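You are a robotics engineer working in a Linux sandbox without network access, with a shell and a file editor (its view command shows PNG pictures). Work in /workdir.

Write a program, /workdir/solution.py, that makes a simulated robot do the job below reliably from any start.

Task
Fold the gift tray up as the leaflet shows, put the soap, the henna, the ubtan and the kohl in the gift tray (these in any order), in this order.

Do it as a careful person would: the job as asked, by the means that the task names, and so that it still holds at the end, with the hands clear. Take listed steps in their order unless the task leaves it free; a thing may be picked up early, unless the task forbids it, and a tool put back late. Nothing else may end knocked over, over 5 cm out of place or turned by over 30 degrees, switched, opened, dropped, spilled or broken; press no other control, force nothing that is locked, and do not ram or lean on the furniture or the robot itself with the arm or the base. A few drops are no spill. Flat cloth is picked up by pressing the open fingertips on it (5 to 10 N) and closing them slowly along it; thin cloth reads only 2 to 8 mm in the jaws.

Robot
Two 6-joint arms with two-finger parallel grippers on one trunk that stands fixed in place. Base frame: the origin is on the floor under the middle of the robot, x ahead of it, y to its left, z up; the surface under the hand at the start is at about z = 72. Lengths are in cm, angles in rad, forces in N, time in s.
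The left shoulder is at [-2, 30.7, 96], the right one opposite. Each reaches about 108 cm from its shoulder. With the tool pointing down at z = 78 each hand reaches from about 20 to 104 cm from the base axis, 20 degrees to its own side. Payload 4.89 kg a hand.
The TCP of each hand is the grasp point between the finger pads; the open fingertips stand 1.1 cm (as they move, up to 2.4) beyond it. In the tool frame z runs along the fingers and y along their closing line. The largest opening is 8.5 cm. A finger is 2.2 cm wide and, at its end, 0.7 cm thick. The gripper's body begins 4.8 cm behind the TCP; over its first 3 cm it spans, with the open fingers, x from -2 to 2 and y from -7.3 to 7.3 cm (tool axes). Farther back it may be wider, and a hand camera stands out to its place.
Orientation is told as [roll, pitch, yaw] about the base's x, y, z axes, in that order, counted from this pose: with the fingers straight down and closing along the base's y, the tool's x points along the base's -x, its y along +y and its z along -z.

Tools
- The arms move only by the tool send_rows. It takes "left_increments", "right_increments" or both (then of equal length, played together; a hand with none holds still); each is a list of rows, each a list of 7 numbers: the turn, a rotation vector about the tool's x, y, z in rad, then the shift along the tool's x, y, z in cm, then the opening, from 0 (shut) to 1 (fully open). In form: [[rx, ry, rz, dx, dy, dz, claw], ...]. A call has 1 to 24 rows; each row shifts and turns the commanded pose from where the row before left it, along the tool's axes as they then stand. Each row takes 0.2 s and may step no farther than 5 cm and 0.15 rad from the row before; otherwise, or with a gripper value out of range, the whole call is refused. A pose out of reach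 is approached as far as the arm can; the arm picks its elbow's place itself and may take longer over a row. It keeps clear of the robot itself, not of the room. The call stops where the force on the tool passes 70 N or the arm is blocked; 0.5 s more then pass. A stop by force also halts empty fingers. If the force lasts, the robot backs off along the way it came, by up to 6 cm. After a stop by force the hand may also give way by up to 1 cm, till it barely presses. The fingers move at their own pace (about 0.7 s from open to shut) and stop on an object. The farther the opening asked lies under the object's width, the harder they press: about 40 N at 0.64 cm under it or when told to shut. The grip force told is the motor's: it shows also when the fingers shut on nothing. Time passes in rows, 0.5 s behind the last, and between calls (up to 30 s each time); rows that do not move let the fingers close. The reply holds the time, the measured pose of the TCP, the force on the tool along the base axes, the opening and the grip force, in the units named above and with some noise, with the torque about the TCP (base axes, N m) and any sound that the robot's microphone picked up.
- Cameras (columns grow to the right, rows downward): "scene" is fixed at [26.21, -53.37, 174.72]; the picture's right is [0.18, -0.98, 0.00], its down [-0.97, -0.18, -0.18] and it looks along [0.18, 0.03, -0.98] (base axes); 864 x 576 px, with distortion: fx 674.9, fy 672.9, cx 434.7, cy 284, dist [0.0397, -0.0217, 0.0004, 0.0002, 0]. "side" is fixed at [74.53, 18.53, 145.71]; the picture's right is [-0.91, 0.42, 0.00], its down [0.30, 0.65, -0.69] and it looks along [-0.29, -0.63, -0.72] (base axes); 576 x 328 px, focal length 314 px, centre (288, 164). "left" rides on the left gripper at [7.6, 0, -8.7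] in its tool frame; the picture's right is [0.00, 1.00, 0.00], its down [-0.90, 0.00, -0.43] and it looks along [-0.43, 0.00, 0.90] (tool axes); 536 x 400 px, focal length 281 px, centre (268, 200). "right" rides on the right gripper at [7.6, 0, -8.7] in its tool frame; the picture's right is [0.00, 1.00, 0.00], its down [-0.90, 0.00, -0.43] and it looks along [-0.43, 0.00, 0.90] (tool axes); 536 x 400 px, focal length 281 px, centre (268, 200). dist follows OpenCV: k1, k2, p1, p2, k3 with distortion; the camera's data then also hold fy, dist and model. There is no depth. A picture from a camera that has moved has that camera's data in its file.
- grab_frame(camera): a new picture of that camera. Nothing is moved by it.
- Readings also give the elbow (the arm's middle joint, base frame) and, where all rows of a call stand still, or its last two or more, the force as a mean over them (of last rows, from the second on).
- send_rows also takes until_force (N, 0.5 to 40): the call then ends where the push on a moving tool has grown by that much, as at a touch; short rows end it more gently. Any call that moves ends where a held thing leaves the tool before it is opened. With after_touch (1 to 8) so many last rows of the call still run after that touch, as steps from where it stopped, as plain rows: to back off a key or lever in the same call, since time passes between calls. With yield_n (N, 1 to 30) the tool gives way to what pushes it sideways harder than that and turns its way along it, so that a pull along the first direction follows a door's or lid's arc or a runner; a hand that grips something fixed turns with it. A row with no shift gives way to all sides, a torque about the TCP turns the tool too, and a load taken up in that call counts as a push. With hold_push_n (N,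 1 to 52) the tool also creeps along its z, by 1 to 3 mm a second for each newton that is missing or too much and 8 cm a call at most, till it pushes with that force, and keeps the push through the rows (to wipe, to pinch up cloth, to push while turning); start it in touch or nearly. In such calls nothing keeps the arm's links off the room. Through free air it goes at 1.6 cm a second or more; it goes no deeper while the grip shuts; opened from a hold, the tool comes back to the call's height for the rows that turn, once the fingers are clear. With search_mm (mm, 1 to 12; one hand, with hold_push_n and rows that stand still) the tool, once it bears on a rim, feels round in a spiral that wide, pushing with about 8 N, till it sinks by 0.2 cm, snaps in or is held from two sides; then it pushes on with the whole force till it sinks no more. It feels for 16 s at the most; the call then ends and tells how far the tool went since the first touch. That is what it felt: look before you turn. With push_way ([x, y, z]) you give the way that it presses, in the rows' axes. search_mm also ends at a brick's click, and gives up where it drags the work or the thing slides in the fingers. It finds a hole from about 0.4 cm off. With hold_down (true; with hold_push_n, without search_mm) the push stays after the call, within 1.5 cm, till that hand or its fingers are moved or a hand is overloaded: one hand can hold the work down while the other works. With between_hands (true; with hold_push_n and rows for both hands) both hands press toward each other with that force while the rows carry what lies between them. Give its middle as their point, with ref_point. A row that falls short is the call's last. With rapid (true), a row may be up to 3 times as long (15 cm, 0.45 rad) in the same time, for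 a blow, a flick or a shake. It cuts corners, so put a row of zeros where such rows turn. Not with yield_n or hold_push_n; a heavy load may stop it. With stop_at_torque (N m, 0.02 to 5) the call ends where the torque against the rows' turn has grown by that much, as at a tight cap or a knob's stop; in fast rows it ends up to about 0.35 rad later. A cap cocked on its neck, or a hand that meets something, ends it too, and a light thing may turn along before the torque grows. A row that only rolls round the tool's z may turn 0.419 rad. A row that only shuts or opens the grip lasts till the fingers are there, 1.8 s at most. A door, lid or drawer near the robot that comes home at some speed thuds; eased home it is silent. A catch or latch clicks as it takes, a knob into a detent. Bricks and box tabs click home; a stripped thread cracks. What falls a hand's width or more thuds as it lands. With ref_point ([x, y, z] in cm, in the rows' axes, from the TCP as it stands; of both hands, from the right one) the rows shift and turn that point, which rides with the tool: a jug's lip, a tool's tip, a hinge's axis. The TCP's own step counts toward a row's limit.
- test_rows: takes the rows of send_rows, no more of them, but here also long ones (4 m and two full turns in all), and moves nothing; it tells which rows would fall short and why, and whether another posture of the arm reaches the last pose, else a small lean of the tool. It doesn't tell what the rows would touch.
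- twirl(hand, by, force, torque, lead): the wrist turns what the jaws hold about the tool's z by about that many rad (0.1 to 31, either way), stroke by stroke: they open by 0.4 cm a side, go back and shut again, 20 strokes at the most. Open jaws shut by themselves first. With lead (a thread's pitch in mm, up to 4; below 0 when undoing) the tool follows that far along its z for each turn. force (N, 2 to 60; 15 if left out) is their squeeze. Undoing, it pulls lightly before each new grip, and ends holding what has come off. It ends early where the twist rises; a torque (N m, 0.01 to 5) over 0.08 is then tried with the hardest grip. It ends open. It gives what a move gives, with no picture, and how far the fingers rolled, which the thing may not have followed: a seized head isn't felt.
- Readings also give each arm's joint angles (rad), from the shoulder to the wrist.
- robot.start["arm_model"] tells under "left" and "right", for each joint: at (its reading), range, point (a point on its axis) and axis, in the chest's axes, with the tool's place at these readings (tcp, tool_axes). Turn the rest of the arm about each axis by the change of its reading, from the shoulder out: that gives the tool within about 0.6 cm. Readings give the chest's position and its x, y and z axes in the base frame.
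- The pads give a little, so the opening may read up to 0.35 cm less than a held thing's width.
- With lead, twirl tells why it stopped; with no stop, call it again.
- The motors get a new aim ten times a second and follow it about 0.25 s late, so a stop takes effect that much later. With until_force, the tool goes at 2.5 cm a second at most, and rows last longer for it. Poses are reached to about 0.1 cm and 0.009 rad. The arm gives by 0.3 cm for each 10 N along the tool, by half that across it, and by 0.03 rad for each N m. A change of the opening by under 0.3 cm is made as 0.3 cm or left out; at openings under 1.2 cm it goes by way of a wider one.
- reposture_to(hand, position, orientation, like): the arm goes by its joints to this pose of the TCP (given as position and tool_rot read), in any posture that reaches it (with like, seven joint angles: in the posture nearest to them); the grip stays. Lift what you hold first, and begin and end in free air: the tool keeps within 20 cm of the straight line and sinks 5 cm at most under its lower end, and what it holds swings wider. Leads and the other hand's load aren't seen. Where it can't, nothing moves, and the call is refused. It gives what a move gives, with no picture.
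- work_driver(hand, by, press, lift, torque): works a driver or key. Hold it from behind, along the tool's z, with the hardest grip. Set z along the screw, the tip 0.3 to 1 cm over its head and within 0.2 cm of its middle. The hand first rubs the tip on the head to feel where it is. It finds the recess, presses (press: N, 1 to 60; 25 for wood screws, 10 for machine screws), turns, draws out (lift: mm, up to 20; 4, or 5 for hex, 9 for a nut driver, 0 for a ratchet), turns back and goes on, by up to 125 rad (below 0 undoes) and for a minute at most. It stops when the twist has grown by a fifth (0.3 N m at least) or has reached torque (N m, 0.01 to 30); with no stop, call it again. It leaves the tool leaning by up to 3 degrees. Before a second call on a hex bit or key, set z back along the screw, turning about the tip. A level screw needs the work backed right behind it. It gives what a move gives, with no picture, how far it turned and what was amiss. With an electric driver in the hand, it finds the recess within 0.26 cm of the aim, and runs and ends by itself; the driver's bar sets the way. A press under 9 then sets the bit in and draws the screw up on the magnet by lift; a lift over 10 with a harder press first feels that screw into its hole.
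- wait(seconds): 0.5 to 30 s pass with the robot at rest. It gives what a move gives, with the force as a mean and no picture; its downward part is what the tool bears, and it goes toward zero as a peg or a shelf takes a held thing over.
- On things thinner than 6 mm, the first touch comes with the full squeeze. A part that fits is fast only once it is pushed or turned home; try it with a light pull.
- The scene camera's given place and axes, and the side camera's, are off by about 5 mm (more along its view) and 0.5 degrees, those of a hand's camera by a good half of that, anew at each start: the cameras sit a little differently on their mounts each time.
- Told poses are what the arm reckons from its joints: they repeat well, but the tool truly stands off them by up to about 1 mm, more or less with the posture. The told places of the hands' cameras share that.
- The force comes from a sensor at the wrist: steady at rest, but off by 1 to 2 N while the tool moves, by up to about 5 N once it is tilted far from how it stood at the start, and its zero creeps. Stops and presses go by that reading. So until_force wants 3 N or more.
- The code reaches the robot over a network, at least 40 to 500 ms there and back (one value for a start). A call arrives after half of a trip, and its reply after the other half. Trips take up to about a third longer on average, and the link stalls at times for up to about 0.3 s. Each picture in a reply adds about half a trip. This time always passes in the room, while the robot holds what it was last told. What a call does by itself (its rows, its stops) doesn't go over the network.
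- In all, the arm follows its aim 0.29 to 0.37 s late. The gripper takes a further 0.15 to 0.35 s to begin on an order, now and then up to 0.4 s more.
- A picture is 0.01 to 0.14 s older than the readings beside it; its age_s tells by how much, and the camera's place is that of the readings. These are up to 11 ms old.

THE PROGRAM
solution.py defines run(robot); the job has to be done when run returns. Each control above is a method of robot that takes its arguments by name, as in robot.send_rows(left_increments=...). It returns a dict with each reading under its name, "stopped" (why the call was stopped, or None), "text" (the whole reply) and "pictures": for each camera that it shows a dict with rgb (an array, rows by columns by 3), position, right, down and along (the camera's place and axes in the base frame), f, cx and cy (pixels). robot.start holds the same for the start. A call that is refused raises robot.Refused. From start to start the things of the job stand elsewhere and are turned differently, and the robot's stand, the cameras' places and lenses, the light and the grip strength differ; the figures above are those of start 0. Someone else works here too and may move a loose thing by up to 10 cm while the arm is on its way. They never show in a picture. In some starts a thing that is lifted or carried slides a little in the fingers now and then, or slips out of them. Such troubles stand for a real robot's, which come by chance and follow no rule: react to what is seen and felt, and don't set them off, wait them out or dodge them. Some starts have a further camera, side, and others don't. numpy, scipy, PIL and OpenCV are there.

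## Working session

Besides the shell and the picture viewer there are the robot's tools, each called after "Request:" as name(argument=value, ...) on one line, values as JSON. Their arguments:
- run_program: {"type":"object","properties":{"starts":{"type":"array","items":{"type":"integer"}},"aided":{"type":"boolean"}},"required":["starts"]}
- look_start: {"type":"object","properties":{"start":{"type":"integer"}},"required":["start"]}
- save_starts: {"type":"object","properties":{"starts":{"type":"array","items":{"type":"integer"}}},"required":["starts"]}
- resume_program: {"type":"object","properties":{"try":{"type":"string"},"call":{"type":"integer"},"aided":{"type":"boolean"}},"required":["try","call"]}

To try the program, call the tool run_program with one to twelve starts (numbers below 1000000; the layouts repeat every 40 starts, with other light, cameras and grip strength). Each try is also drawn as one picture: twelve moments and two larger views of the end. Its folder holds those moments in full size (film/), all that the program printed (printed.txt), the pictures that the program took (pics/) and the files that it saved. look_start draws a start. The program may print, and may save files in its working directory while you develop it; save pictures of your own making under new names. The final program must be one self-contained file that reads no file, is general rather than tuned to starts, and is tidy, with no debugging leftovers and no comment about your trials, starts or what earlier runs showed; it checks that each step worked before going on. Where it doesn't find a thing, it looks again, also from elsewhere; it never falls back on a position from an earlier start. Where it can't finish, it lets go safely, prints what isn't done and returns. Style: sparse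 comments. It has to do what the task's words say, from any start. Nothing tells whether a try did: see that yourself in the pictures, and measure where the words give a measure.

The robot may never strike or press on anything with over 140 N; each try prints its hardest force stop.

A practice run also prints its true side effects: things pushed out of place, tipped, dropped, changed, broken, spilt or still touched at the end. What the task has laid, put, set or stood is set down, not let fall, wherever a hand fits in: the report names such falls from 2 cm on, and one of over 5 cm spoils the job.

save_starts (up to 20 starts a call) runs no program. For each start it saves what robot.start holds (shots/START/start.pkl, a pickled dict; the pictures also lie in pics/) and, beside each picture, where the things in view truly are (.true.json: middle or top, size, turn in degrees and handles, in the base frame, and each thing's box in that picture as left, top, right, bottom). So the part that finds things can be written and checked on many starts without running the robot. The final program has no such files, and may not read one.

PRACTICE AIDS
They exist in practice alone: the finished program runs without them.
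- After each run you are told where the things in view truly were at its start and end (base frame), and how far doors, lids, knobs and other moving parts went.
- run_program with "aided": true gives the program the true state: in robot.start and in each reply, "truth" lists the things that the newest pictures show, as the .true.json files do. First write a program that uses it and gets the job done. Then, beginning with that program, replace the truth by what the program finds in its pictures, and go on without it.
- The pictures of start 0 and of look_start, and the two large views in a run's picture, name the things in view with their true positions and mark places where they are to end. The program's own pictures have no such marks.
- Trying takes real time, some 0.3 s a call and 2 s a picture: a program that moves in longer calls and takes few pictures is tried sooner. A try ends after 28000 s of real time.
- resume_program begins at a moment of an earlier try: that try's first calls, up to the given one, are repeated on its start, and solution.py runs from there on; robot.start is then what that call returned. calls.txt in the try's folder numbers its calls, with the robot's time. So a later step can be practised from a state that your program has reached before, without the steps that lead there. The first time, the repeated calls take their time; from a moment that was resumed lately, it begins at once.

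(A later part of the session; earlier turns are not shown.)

```bash
cd /workdir; wc -l src/*.py; ls runs | tail -15
```

```text
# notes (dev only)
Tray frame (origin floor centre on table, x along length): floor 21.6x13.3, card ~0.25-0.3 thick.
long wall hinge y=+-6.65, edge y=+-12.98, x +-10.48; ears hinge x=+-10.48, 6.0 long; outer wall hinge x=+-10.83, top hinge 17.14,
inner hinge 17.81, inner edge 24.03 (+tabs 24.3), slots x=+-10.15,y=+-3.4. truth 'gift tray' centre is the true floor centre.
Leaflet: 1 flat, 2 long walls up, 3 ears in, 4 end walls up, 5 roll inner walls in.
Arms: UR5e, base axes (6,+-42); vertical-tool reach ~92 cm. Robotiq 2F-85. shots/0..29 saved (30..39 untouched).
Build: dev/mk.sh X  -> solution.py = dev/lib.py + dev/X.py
Moves return no pictures. wrist force = force on tool (+z when pressing). stiffness ~ 0.43 cm/10N vertical. tip(w) formula in lib ok.
Commanded pose persists between calls except after a stop. 'held thing left the tool' stops calls (then cmd = measured).
Table ~125x60; blank centre 13-22 cm from front edge, rel yaw +-45; leaflet foot ~33 cm from edge; goods may lie 1-2 cm from blank.
One-hand edge pinch + roll (inner finger on floor, outer on edge): flap follows to 4-9 deg then slips; springs back to 1-2 deg.
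dev/last.sh prints last run's output; dev/mont.py out cols scale files; dev/vis.py project/ortho/load
Long wall crease: yields ~0.25 Nm (5N at 5cm, reached by ~15deg). Springback: 30->13, 87->~45, 120->~68. card/finger mu ~0.45; drag by pressing slips ~10%.
ik() in lib is exact. right arm can't tilt outward close to its base (q4 max 2.78).
resume: runs/007_start13 call 27 = blank overhanging, left holds down.
  237 src/1_geometry.py
  275 src/2_vision.py
  269 src/3_room.py
  182 src/4_arms.py
  307 src/5_bench.py
  274 src/6_job.py
 1544 total
046_start57
046_start58
046_start59
046_start60
046_start61
047_start46
047_start48
047_start49
047_start51
047_start58
047_start59
047_start63
047_start64
047_start67
047_start68
```

```bash
cd /workdir; cat src/6_job.py
```

```text
class Job:
    """The leaflet's steps and the packing, each checked and repeated where it failed."""

    def __init__(self, robot):
        self.bench = Bench(robot)
        self.arms, self.room = self.bench.arms, self.bench.room
        self.overfold = {}
        self.blocked = dict.fromkeys(GOODS, 0)

    def attempt(self, what, step, *arguments):
        for _ in range(6):
            try:
                if step(*arguments):
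                    return
            except Stopped:
                with suppress(Stopped):
                    self.bench.back_off()
        raise Unfinished(what)

    def look_round(self):
        self.bench.survey()
        self.bench.seek(GOODS)
        return True

    def fold(self):
        self.attempt('the table could not be looked over', self.look_round)
        for sy in (-1, 1):
            self.attempt('a long wall does not stand', self.raise_wall, sy)
        hands = self.bench.stage[1], OTHER[self.bench.stage[1]]
        for hand, sy in product(hands, (-1, 1)):
            self.attempt('an ear is not turned in', self.turn_ear, hand, sy)
        for hand in reversed(hands):
            self.attempt('an end wall is not locked', self.close_end, hand)

    def prepare(self, stages, y):
        """Gets the tray to a station and held down there; tells which hand is free to fold."""
        bench = self.bench
        for _ in range(4):
            if bench.stage not in stages or self.room.station_comfort(self.room.tray, bench.stage) < 0.05:
                bench.take_station(stages)
                self.arms.rest(OTHER[bench.stage[1]])
                bench.track(bench.look(bench.stage[1]))
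                continue
            hand = bench.stage[1]
            if bench.holds(OTHER[hand], y):
                return hand
            bench.hold(OTHER[hand], y)
            bench.track(bench.look(hand))
        raise Stopped('the tray could not be held down')

    def measure(self, hand, crease):
        """Looks how far a wall or an ear stays folded."""
        room, view = self.room, self.bench.look(hand)
        for _ in range(2):
            for key in dict.fromkeys([(0, crease[1]), crease]):
                room.folds[key] = crease_angle(view, room.tray, room.folds, key)
            self.bench.track(view)
        return room.folds[crease]

    def next_overfold(self, crease, first):
        """Card keeps only a share of a fold, so one that fell short is bent farther."""
        rest = self.room.folds[crease]
        last = self.overfold.get(crease, first)
        self.overfold[crease] = min(last * 86 / rest, last + 20, 172) if rest > 50 else last
        return self.overfold[crease]

    def prise(self, hand, crease, out, length, camera, angle):
        """Lifts a flat panel by its cut edge with the inner face of one open finger.

        Tells where the crease truly lies, or None if the edge slipped off.
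        """
        arms, tray = self.arms, self.room.tray
        way = turn(Z, tray[2]) @ out

        def pad(u, z):
            point = crease + out * (u - 4.265) + Z * (z + 0.24)
            return tip_pose(tray, point, camera, OPEN, 2.8 * out[:2])

        def arc(a, radius):
            c, s = cos_sin(a)
            return pad(radius * c + CARD / 2 * s, radius * s + CARD / 2 * (1 - c))

        arms.travel(hand, pad(length + 0.9, 10))
        arms.move(hand, [pad(length + 0.9, 0.8)], until_force=12)
        touched = arms.feel(hand, [pad(length + 0.9, -0.6)], 0.2, until_force=3)
        level = arms.pose(hand)[0][2] - pad(0, 0)[0][2]
        if not touched or abs(level) > 0.4:
            raise Stopped('the finger did not come down on the table')
        crease = crease + Z * level
        radius = length - 0.3
        for _ in range(5):
            arms.move(hand, [pad(radius, -0.15)], 0.25)
            push = arms.force(hand) @ way
            if push > 10.5:
                break
            radius -= min(0.45, (12.5 - push) / STIFFNESS)
        else:
            raise Stopped('the finger did not meet the edge')
        error = radius + (arms.pose(hand)[0] - arms.aim[hand][0]) @ way + 0.12 - length
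        crease, radius = crease + out * error, radius - error
        # The long end flap bows at its inner creases and so grows shorter.
        bow = 0.45 if length > WALL else 0
        arms.move(hand, [arc(t * angle, radius - t * bow) for t in np.linspace(0, 1, 24) ** 1.5])
        held = np.linalg.norm(arms.force(hand)) > 2.5
        arms.wait(3)
        arms.move(hand, [arc(t * angle, radius - t * bow * 0.67) for t in (0.8, 0.6, 0.45)]
                  + [arc(0.45 * angle, length + 1.2)], 0.7)
        arms.move(hand, [at_height(arms.aim[hand], 9)], 2)
        if not held:
            self.bench.track(self.bench.look(hand))
        return crease if held else None

    def raise_wall(self, sy):
        hand = self.prepare([('walls', hand) for hand in SIDE], -1.8 * sy)
        arms, tray, k = self.arms, self.room.tray, SIDE[hand]
        crease, rest = vec(3.5 * k, sy * WALL_Y, 0), self.room.folds[0, sy]

        def side(u, z):
            return tip_pose(tray, crease + (1.5 * k, sy * (u + 1.1), z))

        def arc(a):
            radius = np.interp(a, (0, 45, 90), (5.7, 5.5, 4.9))
            c, s = cos_sin(a)
            return side(radius * c + CARD / 2 * s, radius * s + CARD / 2 * (1 - c) - 0.1)

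        if rest:
            arms.travel(hand, side(7, 10))
        else:
            crease = self.prise(hand, crease, sy * Y, WALL, outward(hand), 33)
            if crease is None:
                return False
            arms.travel(hand, side(7, 5))
        over = self.next_overfold((0, sy), 146)
        arms.move(hand, [side(7, 0.3)], until_force=12)
        arms.move(hand, [arc(a) for a in np.linspace(2, over, 23)])
        arms.wait(8)
        arms.move(hand, [arc(a) for a in np.linspace(over, 70, 8)] + [side(2.5, 5), side(2.5, 12)])
        return self.measure(hand, (0, sy)) > 79

    def turn_ear(self, hand, sy):
        self.prepare([('end', hand)], 0)
        arms, tray, sx = self.arms, self.room.tray, SIDE[hand]
        over = self.next_overfold((sx, sy), 148)
        arms.travel(hand, ear_pose(tray, sx, sy, -45, 10))
        arms.move(hand, [ear_pose(tray, sx, sy, -45)], until_force=12)
        arms.move(hand, [ear_pose(tray, sx, sy, a) for a in np.linspace(-35, over, 20)],
                  until_force=15)
        arms.wait(7)
        arms.move(hand, [ear_pose(tray, sx, sy, a) for a in np.linspace(over, 70, 7)]
                  + [ear_pose(tray, sx, sy, 70, 12)])
        return self.measure(hand, (sx, sy)) > 72

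    def close_end(self, hand):
        self.prepare([('end', hand)], 0)
        arms, room, k = self.arms, self.room, SIDE[hand]
        tray, crease = room.tray, vec(k * END_X, 0, 0)

        def tip(u, z):
            return tip_pose(tray, crease + (k * u, 0, z), outward(hand))

        def jaws(outer, z, opening, lean=0):
            point = crease + (k * (outer - opening / 2), 0, z)
            return tip_pose(tray, point, -90, opening, (k * lean, 0))

        def upright(a):
            radius = np.interp(a, (0, 30, 60, 90), (12.5, 12, 11.2, 10.6))
            c, s = cos_sin(a)
            return tip(1.1 + radius * c + CARD / 2 * s, radius * s + CARD / 2 * (1 - c))

        def rolled(a):
            (c, s), (half_c, half_s) = cos_sin(a), cos_sin(a / 2)
            return tip(1.1 - STRIP * half_s - 3.5 * s + CARD / 2 * c,
                       OUTER + STRIP * half_c + 3.5 * c + CARD / 2 * (1 + s))

        if room.folds[k, 0] == FLAT:
            crease = self.prise(hand, crease, k * X, OUTER + STRIP + INNER, -90, 25)
            if crease is None:
                return False
            room.folds[k, 0] = PRISED
        if room.folds[k, 0] == SPRUNG:
            arms.travel(hand, jaws(5, 13, OPEN))
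            arms.move(hand, [jaws(5, 3.6, OPEN)], until_force=12)
            arms.move(hand, [jaws(2.4, 4.6, OPEN), jaws(0.3, 5, OPEN), jaws(0.2, 6.8, OPEN, 15)]
                      + [jaws(0.1, 6.4, 5.4, 15)] * 4, 0.6)
        else:
            arms.travel(hand, tip(15.2, 14))
            arms.move(hand, [tip(15.2, 0.3)], until_force=12)
            arms.move(hand, [upright(a) for a in np.linspace(1, 90, 21)])
            room.folds[k, 0] = RAISED
            arms.move(hand, [rolled(a) for a in np.linspace(0, 90, 14)])
            room.folds[k, 0] = ROLLED
            arms.move(hand, [jaws(opening / 2 - 2.87, 7.08, opening) for opening in (0, 2, 4)]
                      + [jaws(0.9, 7.08, 5.4)] * 4 + [jaws(0.9, 6, 5.4)] * 4)
        # The jaws rise as they close, which lifts the tabs over the floor.
        pinch = ((0.3, 5.5, 5), (0.2, 4.5, 4.4), (0.2, 3.2, 3.8), (0.2, 2, 3.3), (0.2, 2.2, 2.6),
                 (0.2, 2.45, 2), (0.2, 2.7, 1.4), (0.15, 3.1, 0.8), (-0.2, 3.1, 0))
        arms.move(hand, [jaws(*stop) for stop in pinch for _ in range(5)])
        room.folds[k, 0] = SPRUNG
        if 0.7 < arms.pose(hand)[2] < 1.15:
            self.lock_tabs(hand, jaws)
        arms.move(hand, [(*arms.aim[hand][:2], 3.6)] * 4 + [jaws(1.5, 11, 3.6)], 2)
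        view = self.bench.look(hand)
        room.folds[k, 0] = end_state(view, tray, room.folds, k)
        if room.folds[k, 0] == LOCKED:
            room.folds.update({(k, -1): 90, (k, 1): 90, (0, -1): 88, (0, 1): 88})
        self.bench.track(view)
        return room.folds[k, 0] == LOCKED

    def lock_tabs(self, hand, jaws):
        """Pushing down in the pinch starts the tabs in their slots; a press on top seats them."""
        arms, clicks = self.arms, self.arms.clicks
        for z in np.arange(1.6, -0.5, -0.4):
            if arms.force(hand)[2] < 48:
                arms.move(hand, [jaws(-0.3, z, 0)], 0.15)
            if z < 1:
                arms.wait(3)
            if arms.clicks > clicks:
                break
        arms.move(hand, [(*arms.pose(hand)[:2], 0)], 0.3)
        arms.move(hand, [(*arms.aim[hand][:2], 3.6)] * 5 + [jaws(1.5, 10, 3.6)], 2)
        arms.move(hand, [jaws(-0.6, 10, 0)] * 5 + [jaws(-0.6, 7.3, 0)])
        for z in np.arange(6, 4.3, -0.2):
            arms.move(hand, [jaws(-0.6, z, 0)], 0.2)
            if arms.force(hand)[2] > (24 if arms.clicks > clicks else 48):
                break
        arms.move(hand, [jaws(-0.6, 10, 0)], 2)

    def pack(self):
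        for name in 2 * list(PLACES):
            try:
                self.attempt(f'the {name} did not go into the tray', self.put_in, name)
            except Unfinished as reason:
                print('Trouble:', reason)

    def put_in(self, name):
        bench, arms, room = self.bench, self.arms, self.room
        if bench.stage != PACKING:
            bench.take_station([PACKING])
            bench.inspect(PACKING[1])
        if name in room.packed:
            return True
        hand = bench.pick(name)
        grip = arms.aim[hand][2]
        place = max((room.place_for(name) + (0, 0, flip) for flip in (0, 180)), key=lambda place:
                    room.comfort([(hand, grip_pose(moved(room.tray, *place), 0, grip))]))
        # It passes the rim nearer to the middle.
        over = place * (0.8, 0.8, 1)
        arms.travel(hand, grip_pose(moved(room.tray, *over), CARRY_HEIGHT, grip))
        if bench.tray_moved(arms.view(hand)):
            bench.inspect(hand)
            arms.travel(hand, grip_pose(moved(room.tray, *over), CARRY_HEIGHT, grip))
        # A thing that finds no way down to the floor in the end rests on the others.
        leeway = 1.5 if self.blocked[name] < 3 else 4
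        if not bench.set_down(hand, moved(room.tray, *over), moved(room.tray, *place), CARD, leeway):
            self.blocked[name] += 1
            raise Stopped('something is in the way')
        bench.inspect(hand)
        return name in room.packed

    def undone(self):
        folded = all(self.room.folds[sx, 0] == LOCKED for sx in (-1, 1))
        return (([] if folded else ['folding the gift tray'])
                + [f'putting the {name} in the tray' for name in GOODS if name not in self.room.packed])


def run(robot):
    job = Job(robot)
    try:
        job.fold()
        job.pack()
    except Unfinished as reason:
        print('Trouble:', reason)
    job.bench.leave()
    print('Not done: ' + ', '.join(job.undone()) if job.undone() else 'The tray is folded and packed.')
```

```bash
cd /workdir; cat src/1_geometry.py src/4_arms.py
```

```text
"""Folds the gift tray from its flat blank, then sets the four goods in it.

Lengths are in cm, forces in N, joint angles in rad and all other angles in degrees.
A spot is (x, y, yaw) on the table; its own x points right, y to the back and z up.
A pose is (TCP position, tool axes, opening).
"""
import re
from contextlib import suppress
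from functools import lru_cache
from itertools import islice, product

import cv2
import numpy as np
from scipy.ndimage import map_coordinates
from scipy.optimize import minimize
from scipy.spatial.distance import cdist
from scipy.spatial.transform import Rotation

X, Y, Z = np.eye(3)
TABLE_Z = 72.0
TABLE_SIZE = (124.0, 59.2)
LEAFLET_WIDTH, LEAFLET_PROFILE = 42.0, ((-9.6, 0), (4.6, 27), (9.6, 0))
GOODS = {'soap': (7.5, 4.8, 2.6), 'henna': (8.0, 5.0, 2.2),
         'ubtan': (4.8, 4.8, 3.0), 'kohl': (4.0, 4.0, 2.2)}
JARS = ('ubtan', 'kohl')
GRIP_HEIGHT, CARRY_HEIGHT = 0.5, 8.5
# Spots in the tray, in an order that leaves room for the fingers and the knuckles.
PLACES = {'kohl': (-0.3, 4.1, -90), 'henna': (4.8, 0.1, -33.5),
          'ubtan': (0.5, -3.7, -97), 'soap': (-5.1, 0, -27)}

# The blank: where its creases run and how long its panels are.
CARD = 0.3
WALL_Y, WALL = 6.65, 6.33
EAR_X = 10.48
EAR = [(0, 0.3), (6.27, 0.35), (6.27, 4.55), (3.7, 5.9), (0, 6.13)]
END_X, OUTER, STRIP, INNER = 10.83, 6.31, 0.67, 6.22
INSIDE = (19.9, 13.0)
# The angles that an end's three creases spring back to, if it is let go after each step.
FLAT, PRISED, RAISED = (0, 0, 0), (6, 4, 4), (50, 0, 0)
ROLLED, SPRUNG, LOCKED = (50, 43, 20), (50, 48, 68), (90, 90, 90)


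class Unfinished(Exception):
    """A step could not be done."""


def vec(*values):
    return np.array(values, float)


def cos_sin(angle):
    return np.cos(np.radians(angle)), np.sin(np.radians(angle))


def wrap(angle, period=360):
    return (angle + period / 2) % period - period / 2


def turn(axis, angle):
    return cv2.Rodrigues(axis * np.radians(angle))[0]


def to_base(spot, points):
    return np.asarray(points, float) @ turn(Z, spot[2]).T + vec(*spot[:2], TABLE_Z)


def to_local(spot, points):
    return (np.asarray(points, float) - vec(*spot[:2], TABLE_Z)) @ turn(Z, spot[2])


def moved(spot, x, y, yaw=0):
    return vec(*to_base(spot, (x, y, 0))[:2], spot[2] + yaw)


def centre(spot):
    return vec(*spot[:2], TABLE_Z)


def rectangle(length, width):
    return vec((-1, -1), (1, -1), (1, 1), (-1, 1)) * (length / 2, width / 2)


def prism(outline, low, high):
    return vec(*[(x, y, z) for z in (low, high) for x, y in outline])


def box_gap(points, half):
    """Signed distance of points from a box that is centred on the origin."""
    over = np.abs(points[..., :len(half)]) - half
    return np.linalg.norm(np.maximum(over, 0), axis=-1) + np.minimum(over.max(-1), 0)


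def good_shape(name):
    length, width, height = GOODS[name]
    if name in JARS:
        return [prism(np.transpose(cos_sin(np.arange(0, 360, 20))) * width / 2, 0, height)]
    return [prism(rectangle(length, width), 0, height)]


def good_gap(name, spot, points):
    """Signed level distance of points from one of the goods."""
    points, half = to_local(spot, points)[..., :2], np.divide(GOODS[name][:2], 2)
    return np.linalg.norm(points, axis=-1) - half[0] if name in JARS else box_gap(points, half)


def leaflet_shape():
    return [vec(*[(k * LEAFLET_WIDTH / 2, y, z) for k in (-1, 1) for y, z in LEAFLET_PROFILE])]


def on_wall(sy, angle, points):
    """Tray coordinates of points given along, up and inward of a long wall."""
    c, s = cos_sin(angle)
    return points @ vec(X, (0, sy * c, s), (0, -sy * s, c)) + (0, sy * WALL_Y, CARD / 2)


def on_ear(sx, angle, points):
    """Wall coordinates of points given along, up and inward of an ear."""
    c, s = cos_sin(angle)
    return points @ vec((sx * c, 0, s), Y, (-sx * s, 0, c)) + (sx * EAR_X, 0, 0)


def tray_shape(folds):
    """The panels, for crease angles keyed (0, sy) for walls, (sx, sy) ears, (sx, 0) ends."""
    panels = [prism(rectangle(2 * END_X, 2 * WALL_Y), 0, CARD)]
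    wall = prism(rectangle(2 * EAR_X, WALL) + (0, WALL / 2), -CARD / 2, CARD / 2)
    ear = prism(EAR, -CARD / 2, CARD / 2)
    for sy in (-1, 1):
        for part in (wall, on_ear(-1, folds[-1, sy], ear), on_ear(1, folds[1, sy], ear)):
            panels.append(on_wall(sy, folds[0, sy], part))
    for sx in (-1, 1):
        crease = vec(sx * END_X, 0, CARD / 2)
        sizes = (OUTER, 13.6), (STRIP, 12.7), (INNER, 12.5)
        for (length, width), angle in zip(sizes, np.cumsum(folds[sx, 0])):
            c, s = cos_sin(angle)
            axes = vec((sx * c, 0, s), Y, (-sx * s, 0, c))
            outline = rectangle(length, width) + (length / 2, 0)
            panels.append(prism(outline, -CARD / 2, CARD / 2) @ axes + crease)
            crease = crease + length * axes[0]
    return panels


def flat_folds():
    folds = dict.fromkeys(product((-1, 0, 1), (-1, 1)), 0)
    return {**folds, (-1, 0): FLAT, (1, 0): FLAT}


SIDE = {'left': -1, 'right': 1}
OTHER = {'left': 'right', 'right': 'left'}
SHOULDER = {'left': vec(6, 42, 96), 'right': vec(6, -42, 96)}
UPPER_ARM, FOREARM, WRIST_SIDE, WRIST_OUT, TOOL = 42.5, 39.2, 13.4, 10.0, 24.2
JOINT_RANGE = vec((-2.9, -1.6, 0.3, -1.1, 0.5, -3.0), (2.9, 1.9, 2.75, 4.7, 2.64, 3.0))
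DOWN = np.diag([-1.0, 1.0, -1.0])
OPEN = 8.5
STIFFNESS = 27.0


def tip_length(opening):
    """How far the fingertips stand beyond the TCP."""
    return np.sqrt(5.75 ** 2 - (opening / 2 - 0.57) ** 2) - 3.3


def tip_pose(spot, point, camera=-90, opening=0, lean=(0, 0)):
    """Fingertips down at a point of the spot, with the hand's camera at that bearing."""
    axes = (turn(Z, spot[2]) @ turn(X, -lean[1]) @ turn(Y, lean[0])
            @ turn(Z, camera + 180) @ DOWN)
    return to_base(spot, point) - axes[:, 2] * tip_length(opening), axes, opening


def raised(pose, height):
    return pose[0] + Z * height, pose[1], pose[2]


def joints_for(hand, pose):
    """The six joint angles for a pose, or None where it is out of reach."""
    mirror = vec(1, SIDE[hand], 1)
    x, z = pose[1][:, 0] * mirror, pose[1][:, 2] * mirror
    wrist = (pose[0] - SHOULDER[hand]) * mirror - TOOL * z
    radius = np.hypot(*wrist[:2])
    if radius < 20:
        return None
    pan = np.arctan2(wrist[1], wrist[0]) - np.arcsin(WRIST_SIDE / radius)
    wrist, x, z = vec(wrist, x, z) @ turn(Z, np.degrees(pan))
    out = vec(-z[2], 0, z[0]) / np.hypot(z[0], z[2])
    ahead, _, up = wrist - WRIST_OUT * out
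    bend = (ahead ** 2 + up ** 2 - UPPER_ARM ** 2 - FOREARM ** 2) / (2 * UPPER_ARM * FOREARM)
    if abs(bend) > 1:
        return None
    elbow = np.arccos(bend)
    lift = np.arctan2(ahead, up) - np.arctan2(FOREARM * np.sin(elbow), UPPER_ARM + FOREARM * bend)
    roll = np.arctan2(np.linalg.det([x, out, z]), -x @ out)
    q = vec(pan, lift, elbow, lift + elbow + np.arctan2(out[2], out[0]), np.arccos(z[1]), roll)
    return q if (q > JOINT_RANGE[0]).all() and (q < JOINT_RANGE[1]).all() else None


def arm_at(hand, q):
    """TCP position, tool axes and the links (two ends and a radius each) at joint angles."""
    pan, lift, elbow, pitch, swing, roll = q
    knee = UPPER_ARM * vec(np.sin(lift), 0, np.cos(lift))
    cuff = knee + FOREARM * vec(np.sin(lift + elbow), 0, np.cos(lift + elbow))
    out = vec(np.cos(pitch - lift - elbow), 0, np.sin(pitch - lift - elbow))
    z = Y * np.cos(swing) + vec(out[2], 0, -out[0]) * np.sin(swing)
    x = np.cross(out, z) * np.sin(roll) - out * np.cos(roll)
    wrist = cuff + WRIST_SIDE * Y + WRIST_OUT * out
    basis = turn(Z, np.degrees(pan)).T * (1, SIDE[hand], 1)
    ends = vec((0 * Y, 14 * Y), (14 * Y, knee + 14 * Y), (knee + 14 * Y, knee), (knee, cuff),
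               (cuff, cuff + WRIST_SIDE * Y), (wrist - 11 * out, wrist),
               (wrist - 2 * z, wrist + 13 * z)) @ basis + SHOULDER[hand]
    position = (wrist + TOOL * z) @ basis + SHOULDER[hand]
    x, z = x @ basis, z @ basis
    links = [(*pair, radius) for pair, radius in zip(ends, (7.5, 7, 7, 5.5, 5, 5, 4.5))]
    return position, np.column_stack([x, np.cross(z, x), z]), links


def hand_links(pose):
    """Camera, fingers and knuckles, each as two ends and a radius."""
    position, axes, opening = pose
    tip, half = tip_length(opening), opening / 2
    parts = [((4, 0, -12), (8, 0, -10.5), 2.6)]
    for k in (-1, 1):
        parts += [((0, k * (half + 0.3), tip - 0.9), (0, k * (half + 0.3), tip - 4), 1.2),
                  ((0, k * (half + 1.2), tip - 5.5), (0, k * (4.3 + half / 4), -6.8), 2.1),
                  ((0, k * (half + 1.2), tip - 5.5), (0, k * 1.5, -8.5), 2.1)]
    return [(position + axes @ a, position + axes @ b, radius) for a, b, radius in parts]


def balls_of(links):
    """Rows of centre and radius that fill the links."""
    share = np.linspace(0, 1, 7)[:, None]
    return np.vstack([vec(*a, r) * (1 - share) + vec(*b, r) * share for a, b, r in links])


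def body_of(hand, pose, q=None):
    """Balls for the whole arm and its hand, without the margin that the links carry."""
    links = arm_at(hand, joints_for(hand, pose) if q is None else q)[2]
    return np.vstack([balls_of(links) - (0, 0, 0, 0.7), balls_of(hand_links(pose))])


class Stopped(Exception):
    """A move met something, or the hand lost what it held."""


class Arms:
    """Moves one hand at a time and takes the pictures."""

    REST = {'left': vec(48, 38, -90), 'right': vec(38, -72, -135)}

    def __init__(self, robot, room):
        self.robot, self.room, self.reading = robot, room, robot.start
        self.aim = {hand: self.pose(hand) for hand in SIDE}
        self.mount_errors = {hand: [] for hand in SIDE}
        self.load = dict.fromkeys(SIDE)
        self.clicks = 0

    def pose(self, hand):
        axes = Rotation.from_euler('xyz', self.reading[hand + '_tool_rot']).as_matrix() @ DOWN
        opening = np.clip(self.reading[hand + '_opening'], 0, OPEN)
        return vec(*self.reading[hand + '_position']), axes, opening

    def tip(self, hand):
        position, axes, opening = self.pose(hand)
        return position + axes[:, 2] * tip_length(opening)

    def force(self, hand):
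        return vec(*self.reading[hand + '_wrist_force'])

    def joints(self, hand):
        return np.delete(self.reading[hand + '_joint angles'], 2)

    def links(self, hand):
        return arm_at(hand, self.joints(hand))[2] + hand_links(self.pose(hand))

    def view(self, camera):
        picture = self.robot.grab_frame(camera=camera)['pictures'][camera]
        links = self.links('left') + self.links('right')
        if camera not in SIDE:
            return View(picture, links, weight=0.3)
        view, errors = View(picture, links), self.mount_errors[camera]
        if len(errors) < 5 and self.pose(camera)[2] > OPEN - 0.06:
            errors.append(mount_error(view, self.pose(camera)))
        view.mount(np.median(errors or [np.zeros(6)], 0))
        if self.load[camera]:
            length, width, height = GOODS[self.load[camera]]
            held = prism(rectangle(length + 1.5, width + 0.5), -height, 1)
            view.clear &= ~view.paint([self.tip(camera) + held @ self.pose(camera)[1].T])
        return view

    def note(self, reading):
        self.reading = reading
        self.clicks += 'click' in reading['text']

    def wait(self, seconds):
        self.note(self.robot.wait(seconds=seconds))

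    def aim_here(self, hand):
        self.aim[hand] = (*self.pose(hand)[:2], self.aim[hand][2])

    def rows(self, hand, poses, step):
        """Rows through the poses, each with the aim it leaves; rounding is carried on."""
        position, axes, opening = self.aim[hand]
        for goal in poses:
            start = position, axes, opening
            swing = Rotation.from_matrix(axes.T @ goal[1]).as_rotvec()
            count = int(max(np.linalg.norm(goal[0] - position) / step,
                            np.linalg.norm(swing) / 0.14)) + 1
            for share in np.arange(1, count + 1) / count:
                shift = ((start[0] + (goal[0] - start[0]) * share - position) @ axes).round(2)
                spin = Rotation.from_matrix(axes.T @ start[1]) * Rotation.from_rotvec(swing * share)
                spin = spin.as_rotvec().round(3)
                opening = start[2] + (goal[2] - start[2]) * share
                position = position + axes @ shift
                axes = axes @ Rotation.from_rotvec(spin).as_matrix()
                row = vec(*spin, *shift, np.clip(opening / OPEN, 0, 1)).tolist()
                yield row, (position, axes, opening)

    def feel(self, hand, poses, step=4.5, **options):
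        """Goes through the poses and tells whether something stopped the hand."""
        plan = list(self.rows(hand, poses, step))
        while plan:
            rows, aims = zip(*plan)
            try:
                self.note(self.robot.send_rows(**{hand + '_increments': list(rows[:24])}, **options))
            except self.robot.Refused as refusal:
                raise Stopped(str(refusal)) from refusal
            self.aim[hand], plan = aims[:24][-1], plan[24:]
            reason = self.reading['stopped']
            if reason:
                for either in SIDE:
                    self.aim_here(either)
                # Card that slides off an empty hand also ends a call.
                slid_off = re.search(r'row (\d+).*left the tool', reason)
                if self.load[hand] or not slid_off:
                    return True
                plan = list(self.rows(hand, aims[int(slid_off[1]):] or aims[-1:], step))
        return False

    def move(self, hand, poses, step=4.5, **options):
        if self.feel(hand, poses, step, **options):
            raise Stopped(self.reading['stopped'])

    def lift(self, hand, height):
        self.move(hand, [raised(self.aim[hand], height)])

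    def set_opening(self, hand, opening):
        self.move(hand, [(*self.aim[hand][:2], opening)])

    def carries(self, hand):
        """Whether the fingers still press on what they took."""
        name = self.load[hand]
        if name and (self.reading[hand + '_finger_force'] < 5 or self.pose(hand)[2] < 1):
            self.load[hand] = None
        return bool(self.load[hand])

    def release(self, hand):
        name, self.load[hand] = self.load[hand], None
        self.set_opening(hand, GOODS[name][1] + 0.6)

    def free_path(self, hand, goal):
        """The shortest of a few ways that has room to spare, else the widest of them."""
        start, other = self.aim[hand], OTHER[hand]
        others = body_of(other, self.pose(other), self.joints(other))

        def gap(poses):
            return min((self.room.clearance(hand, pose, others) for pose in poses), default=-9)

        detours = [[]] + [[at_height(start, a), at_height(goal, b)]
                          for a, b in ((18, 18), (26, 26), (34, 34), (0, 22), (22, 0))]
        for a, b in detours[1:4]:
            detours += [[a, drawn_in(hand, a), drawn_in(hand, b), b],
                        [a, self.rest_pose(hand, goal[2]), b]]
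        paths = [joint_path(hand, [start, *detour, goal]) for detour in detours]
        for path in paths:
            if gap(path) > max(min(4 if self.load[hand] else 2.5, gap([start, goal])) - 0.5, 0.5):
                return path
        path = max(paths, key=gap)
        if gap(path) < min(gap([start]) - 0.3, 0.2):
            raise Stopped('there is no free way')
        return path

    def travel(self, hand, goal):
        """Goes through free air and takes the place where the hand settles as its new aim."""
        if all(np.allclose(*pair, 0, near) for *pair, near in zip(goal, self.aim[hand], (0.3, 0.01, 0.05))):
            return
        path = self.free_path(hand, goal)
        self.move(hand, path + path[-1:] * 2, 4.9)
        self.aim[hand] = self.pose(hand)[0], *self.aim[hand][1:]
        if np.linalg.norm(self.pose(hand)[0] - goal[0]) > 1.5:
            self.aim_here(hand)
            raise Stopped('the arm fell short')

    def rest_pose(self, hand, opening):
        return tip_pose(self.REST[hand], (0, 0, 32), -90, opening)

    def rest(self, hand):
        self.travel(hand, self.rest_pose(hand, self.aim[hand][2]))


def at_height(pose, height):
    return raised(pose, max(0, TABLE_Z + height - pose[0][2]))


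def drawn_in(hand, pose):
    out = (pose[0] - SHOULDER[hand]) * (1, 1, 0)
    return pose[0] + out * (50 / np.linalg.norm(out) - 1), *pose[1:]


def joint_path(hand, poses):
    """Poses in between, even in the joints and in height; none if one is out of reach."""
    path, angles = [], [joints_for(hand, pose) for pose in poses]
    if any(q is None for q in angles):
        return path
    for a, b, qa, qb in zip(poses, poses[1:], angles, angles[1:]):
        count = int(max(np.linalg.norm(b[0] - a[0]) / 3.8, np.abs(qb - qa).max() / 0.13)) + 1
        for share in np.arange(1, count + 1) / count:
            position, axes, _ = arm_at(hand, qa + (qb - qa) * share)
            position[2] = a[0][2] + (b[0][2] - a[0][2]) * share
            path.append((position, axes, a[2] + (b[2] - a[2]) * share))
    return path
```

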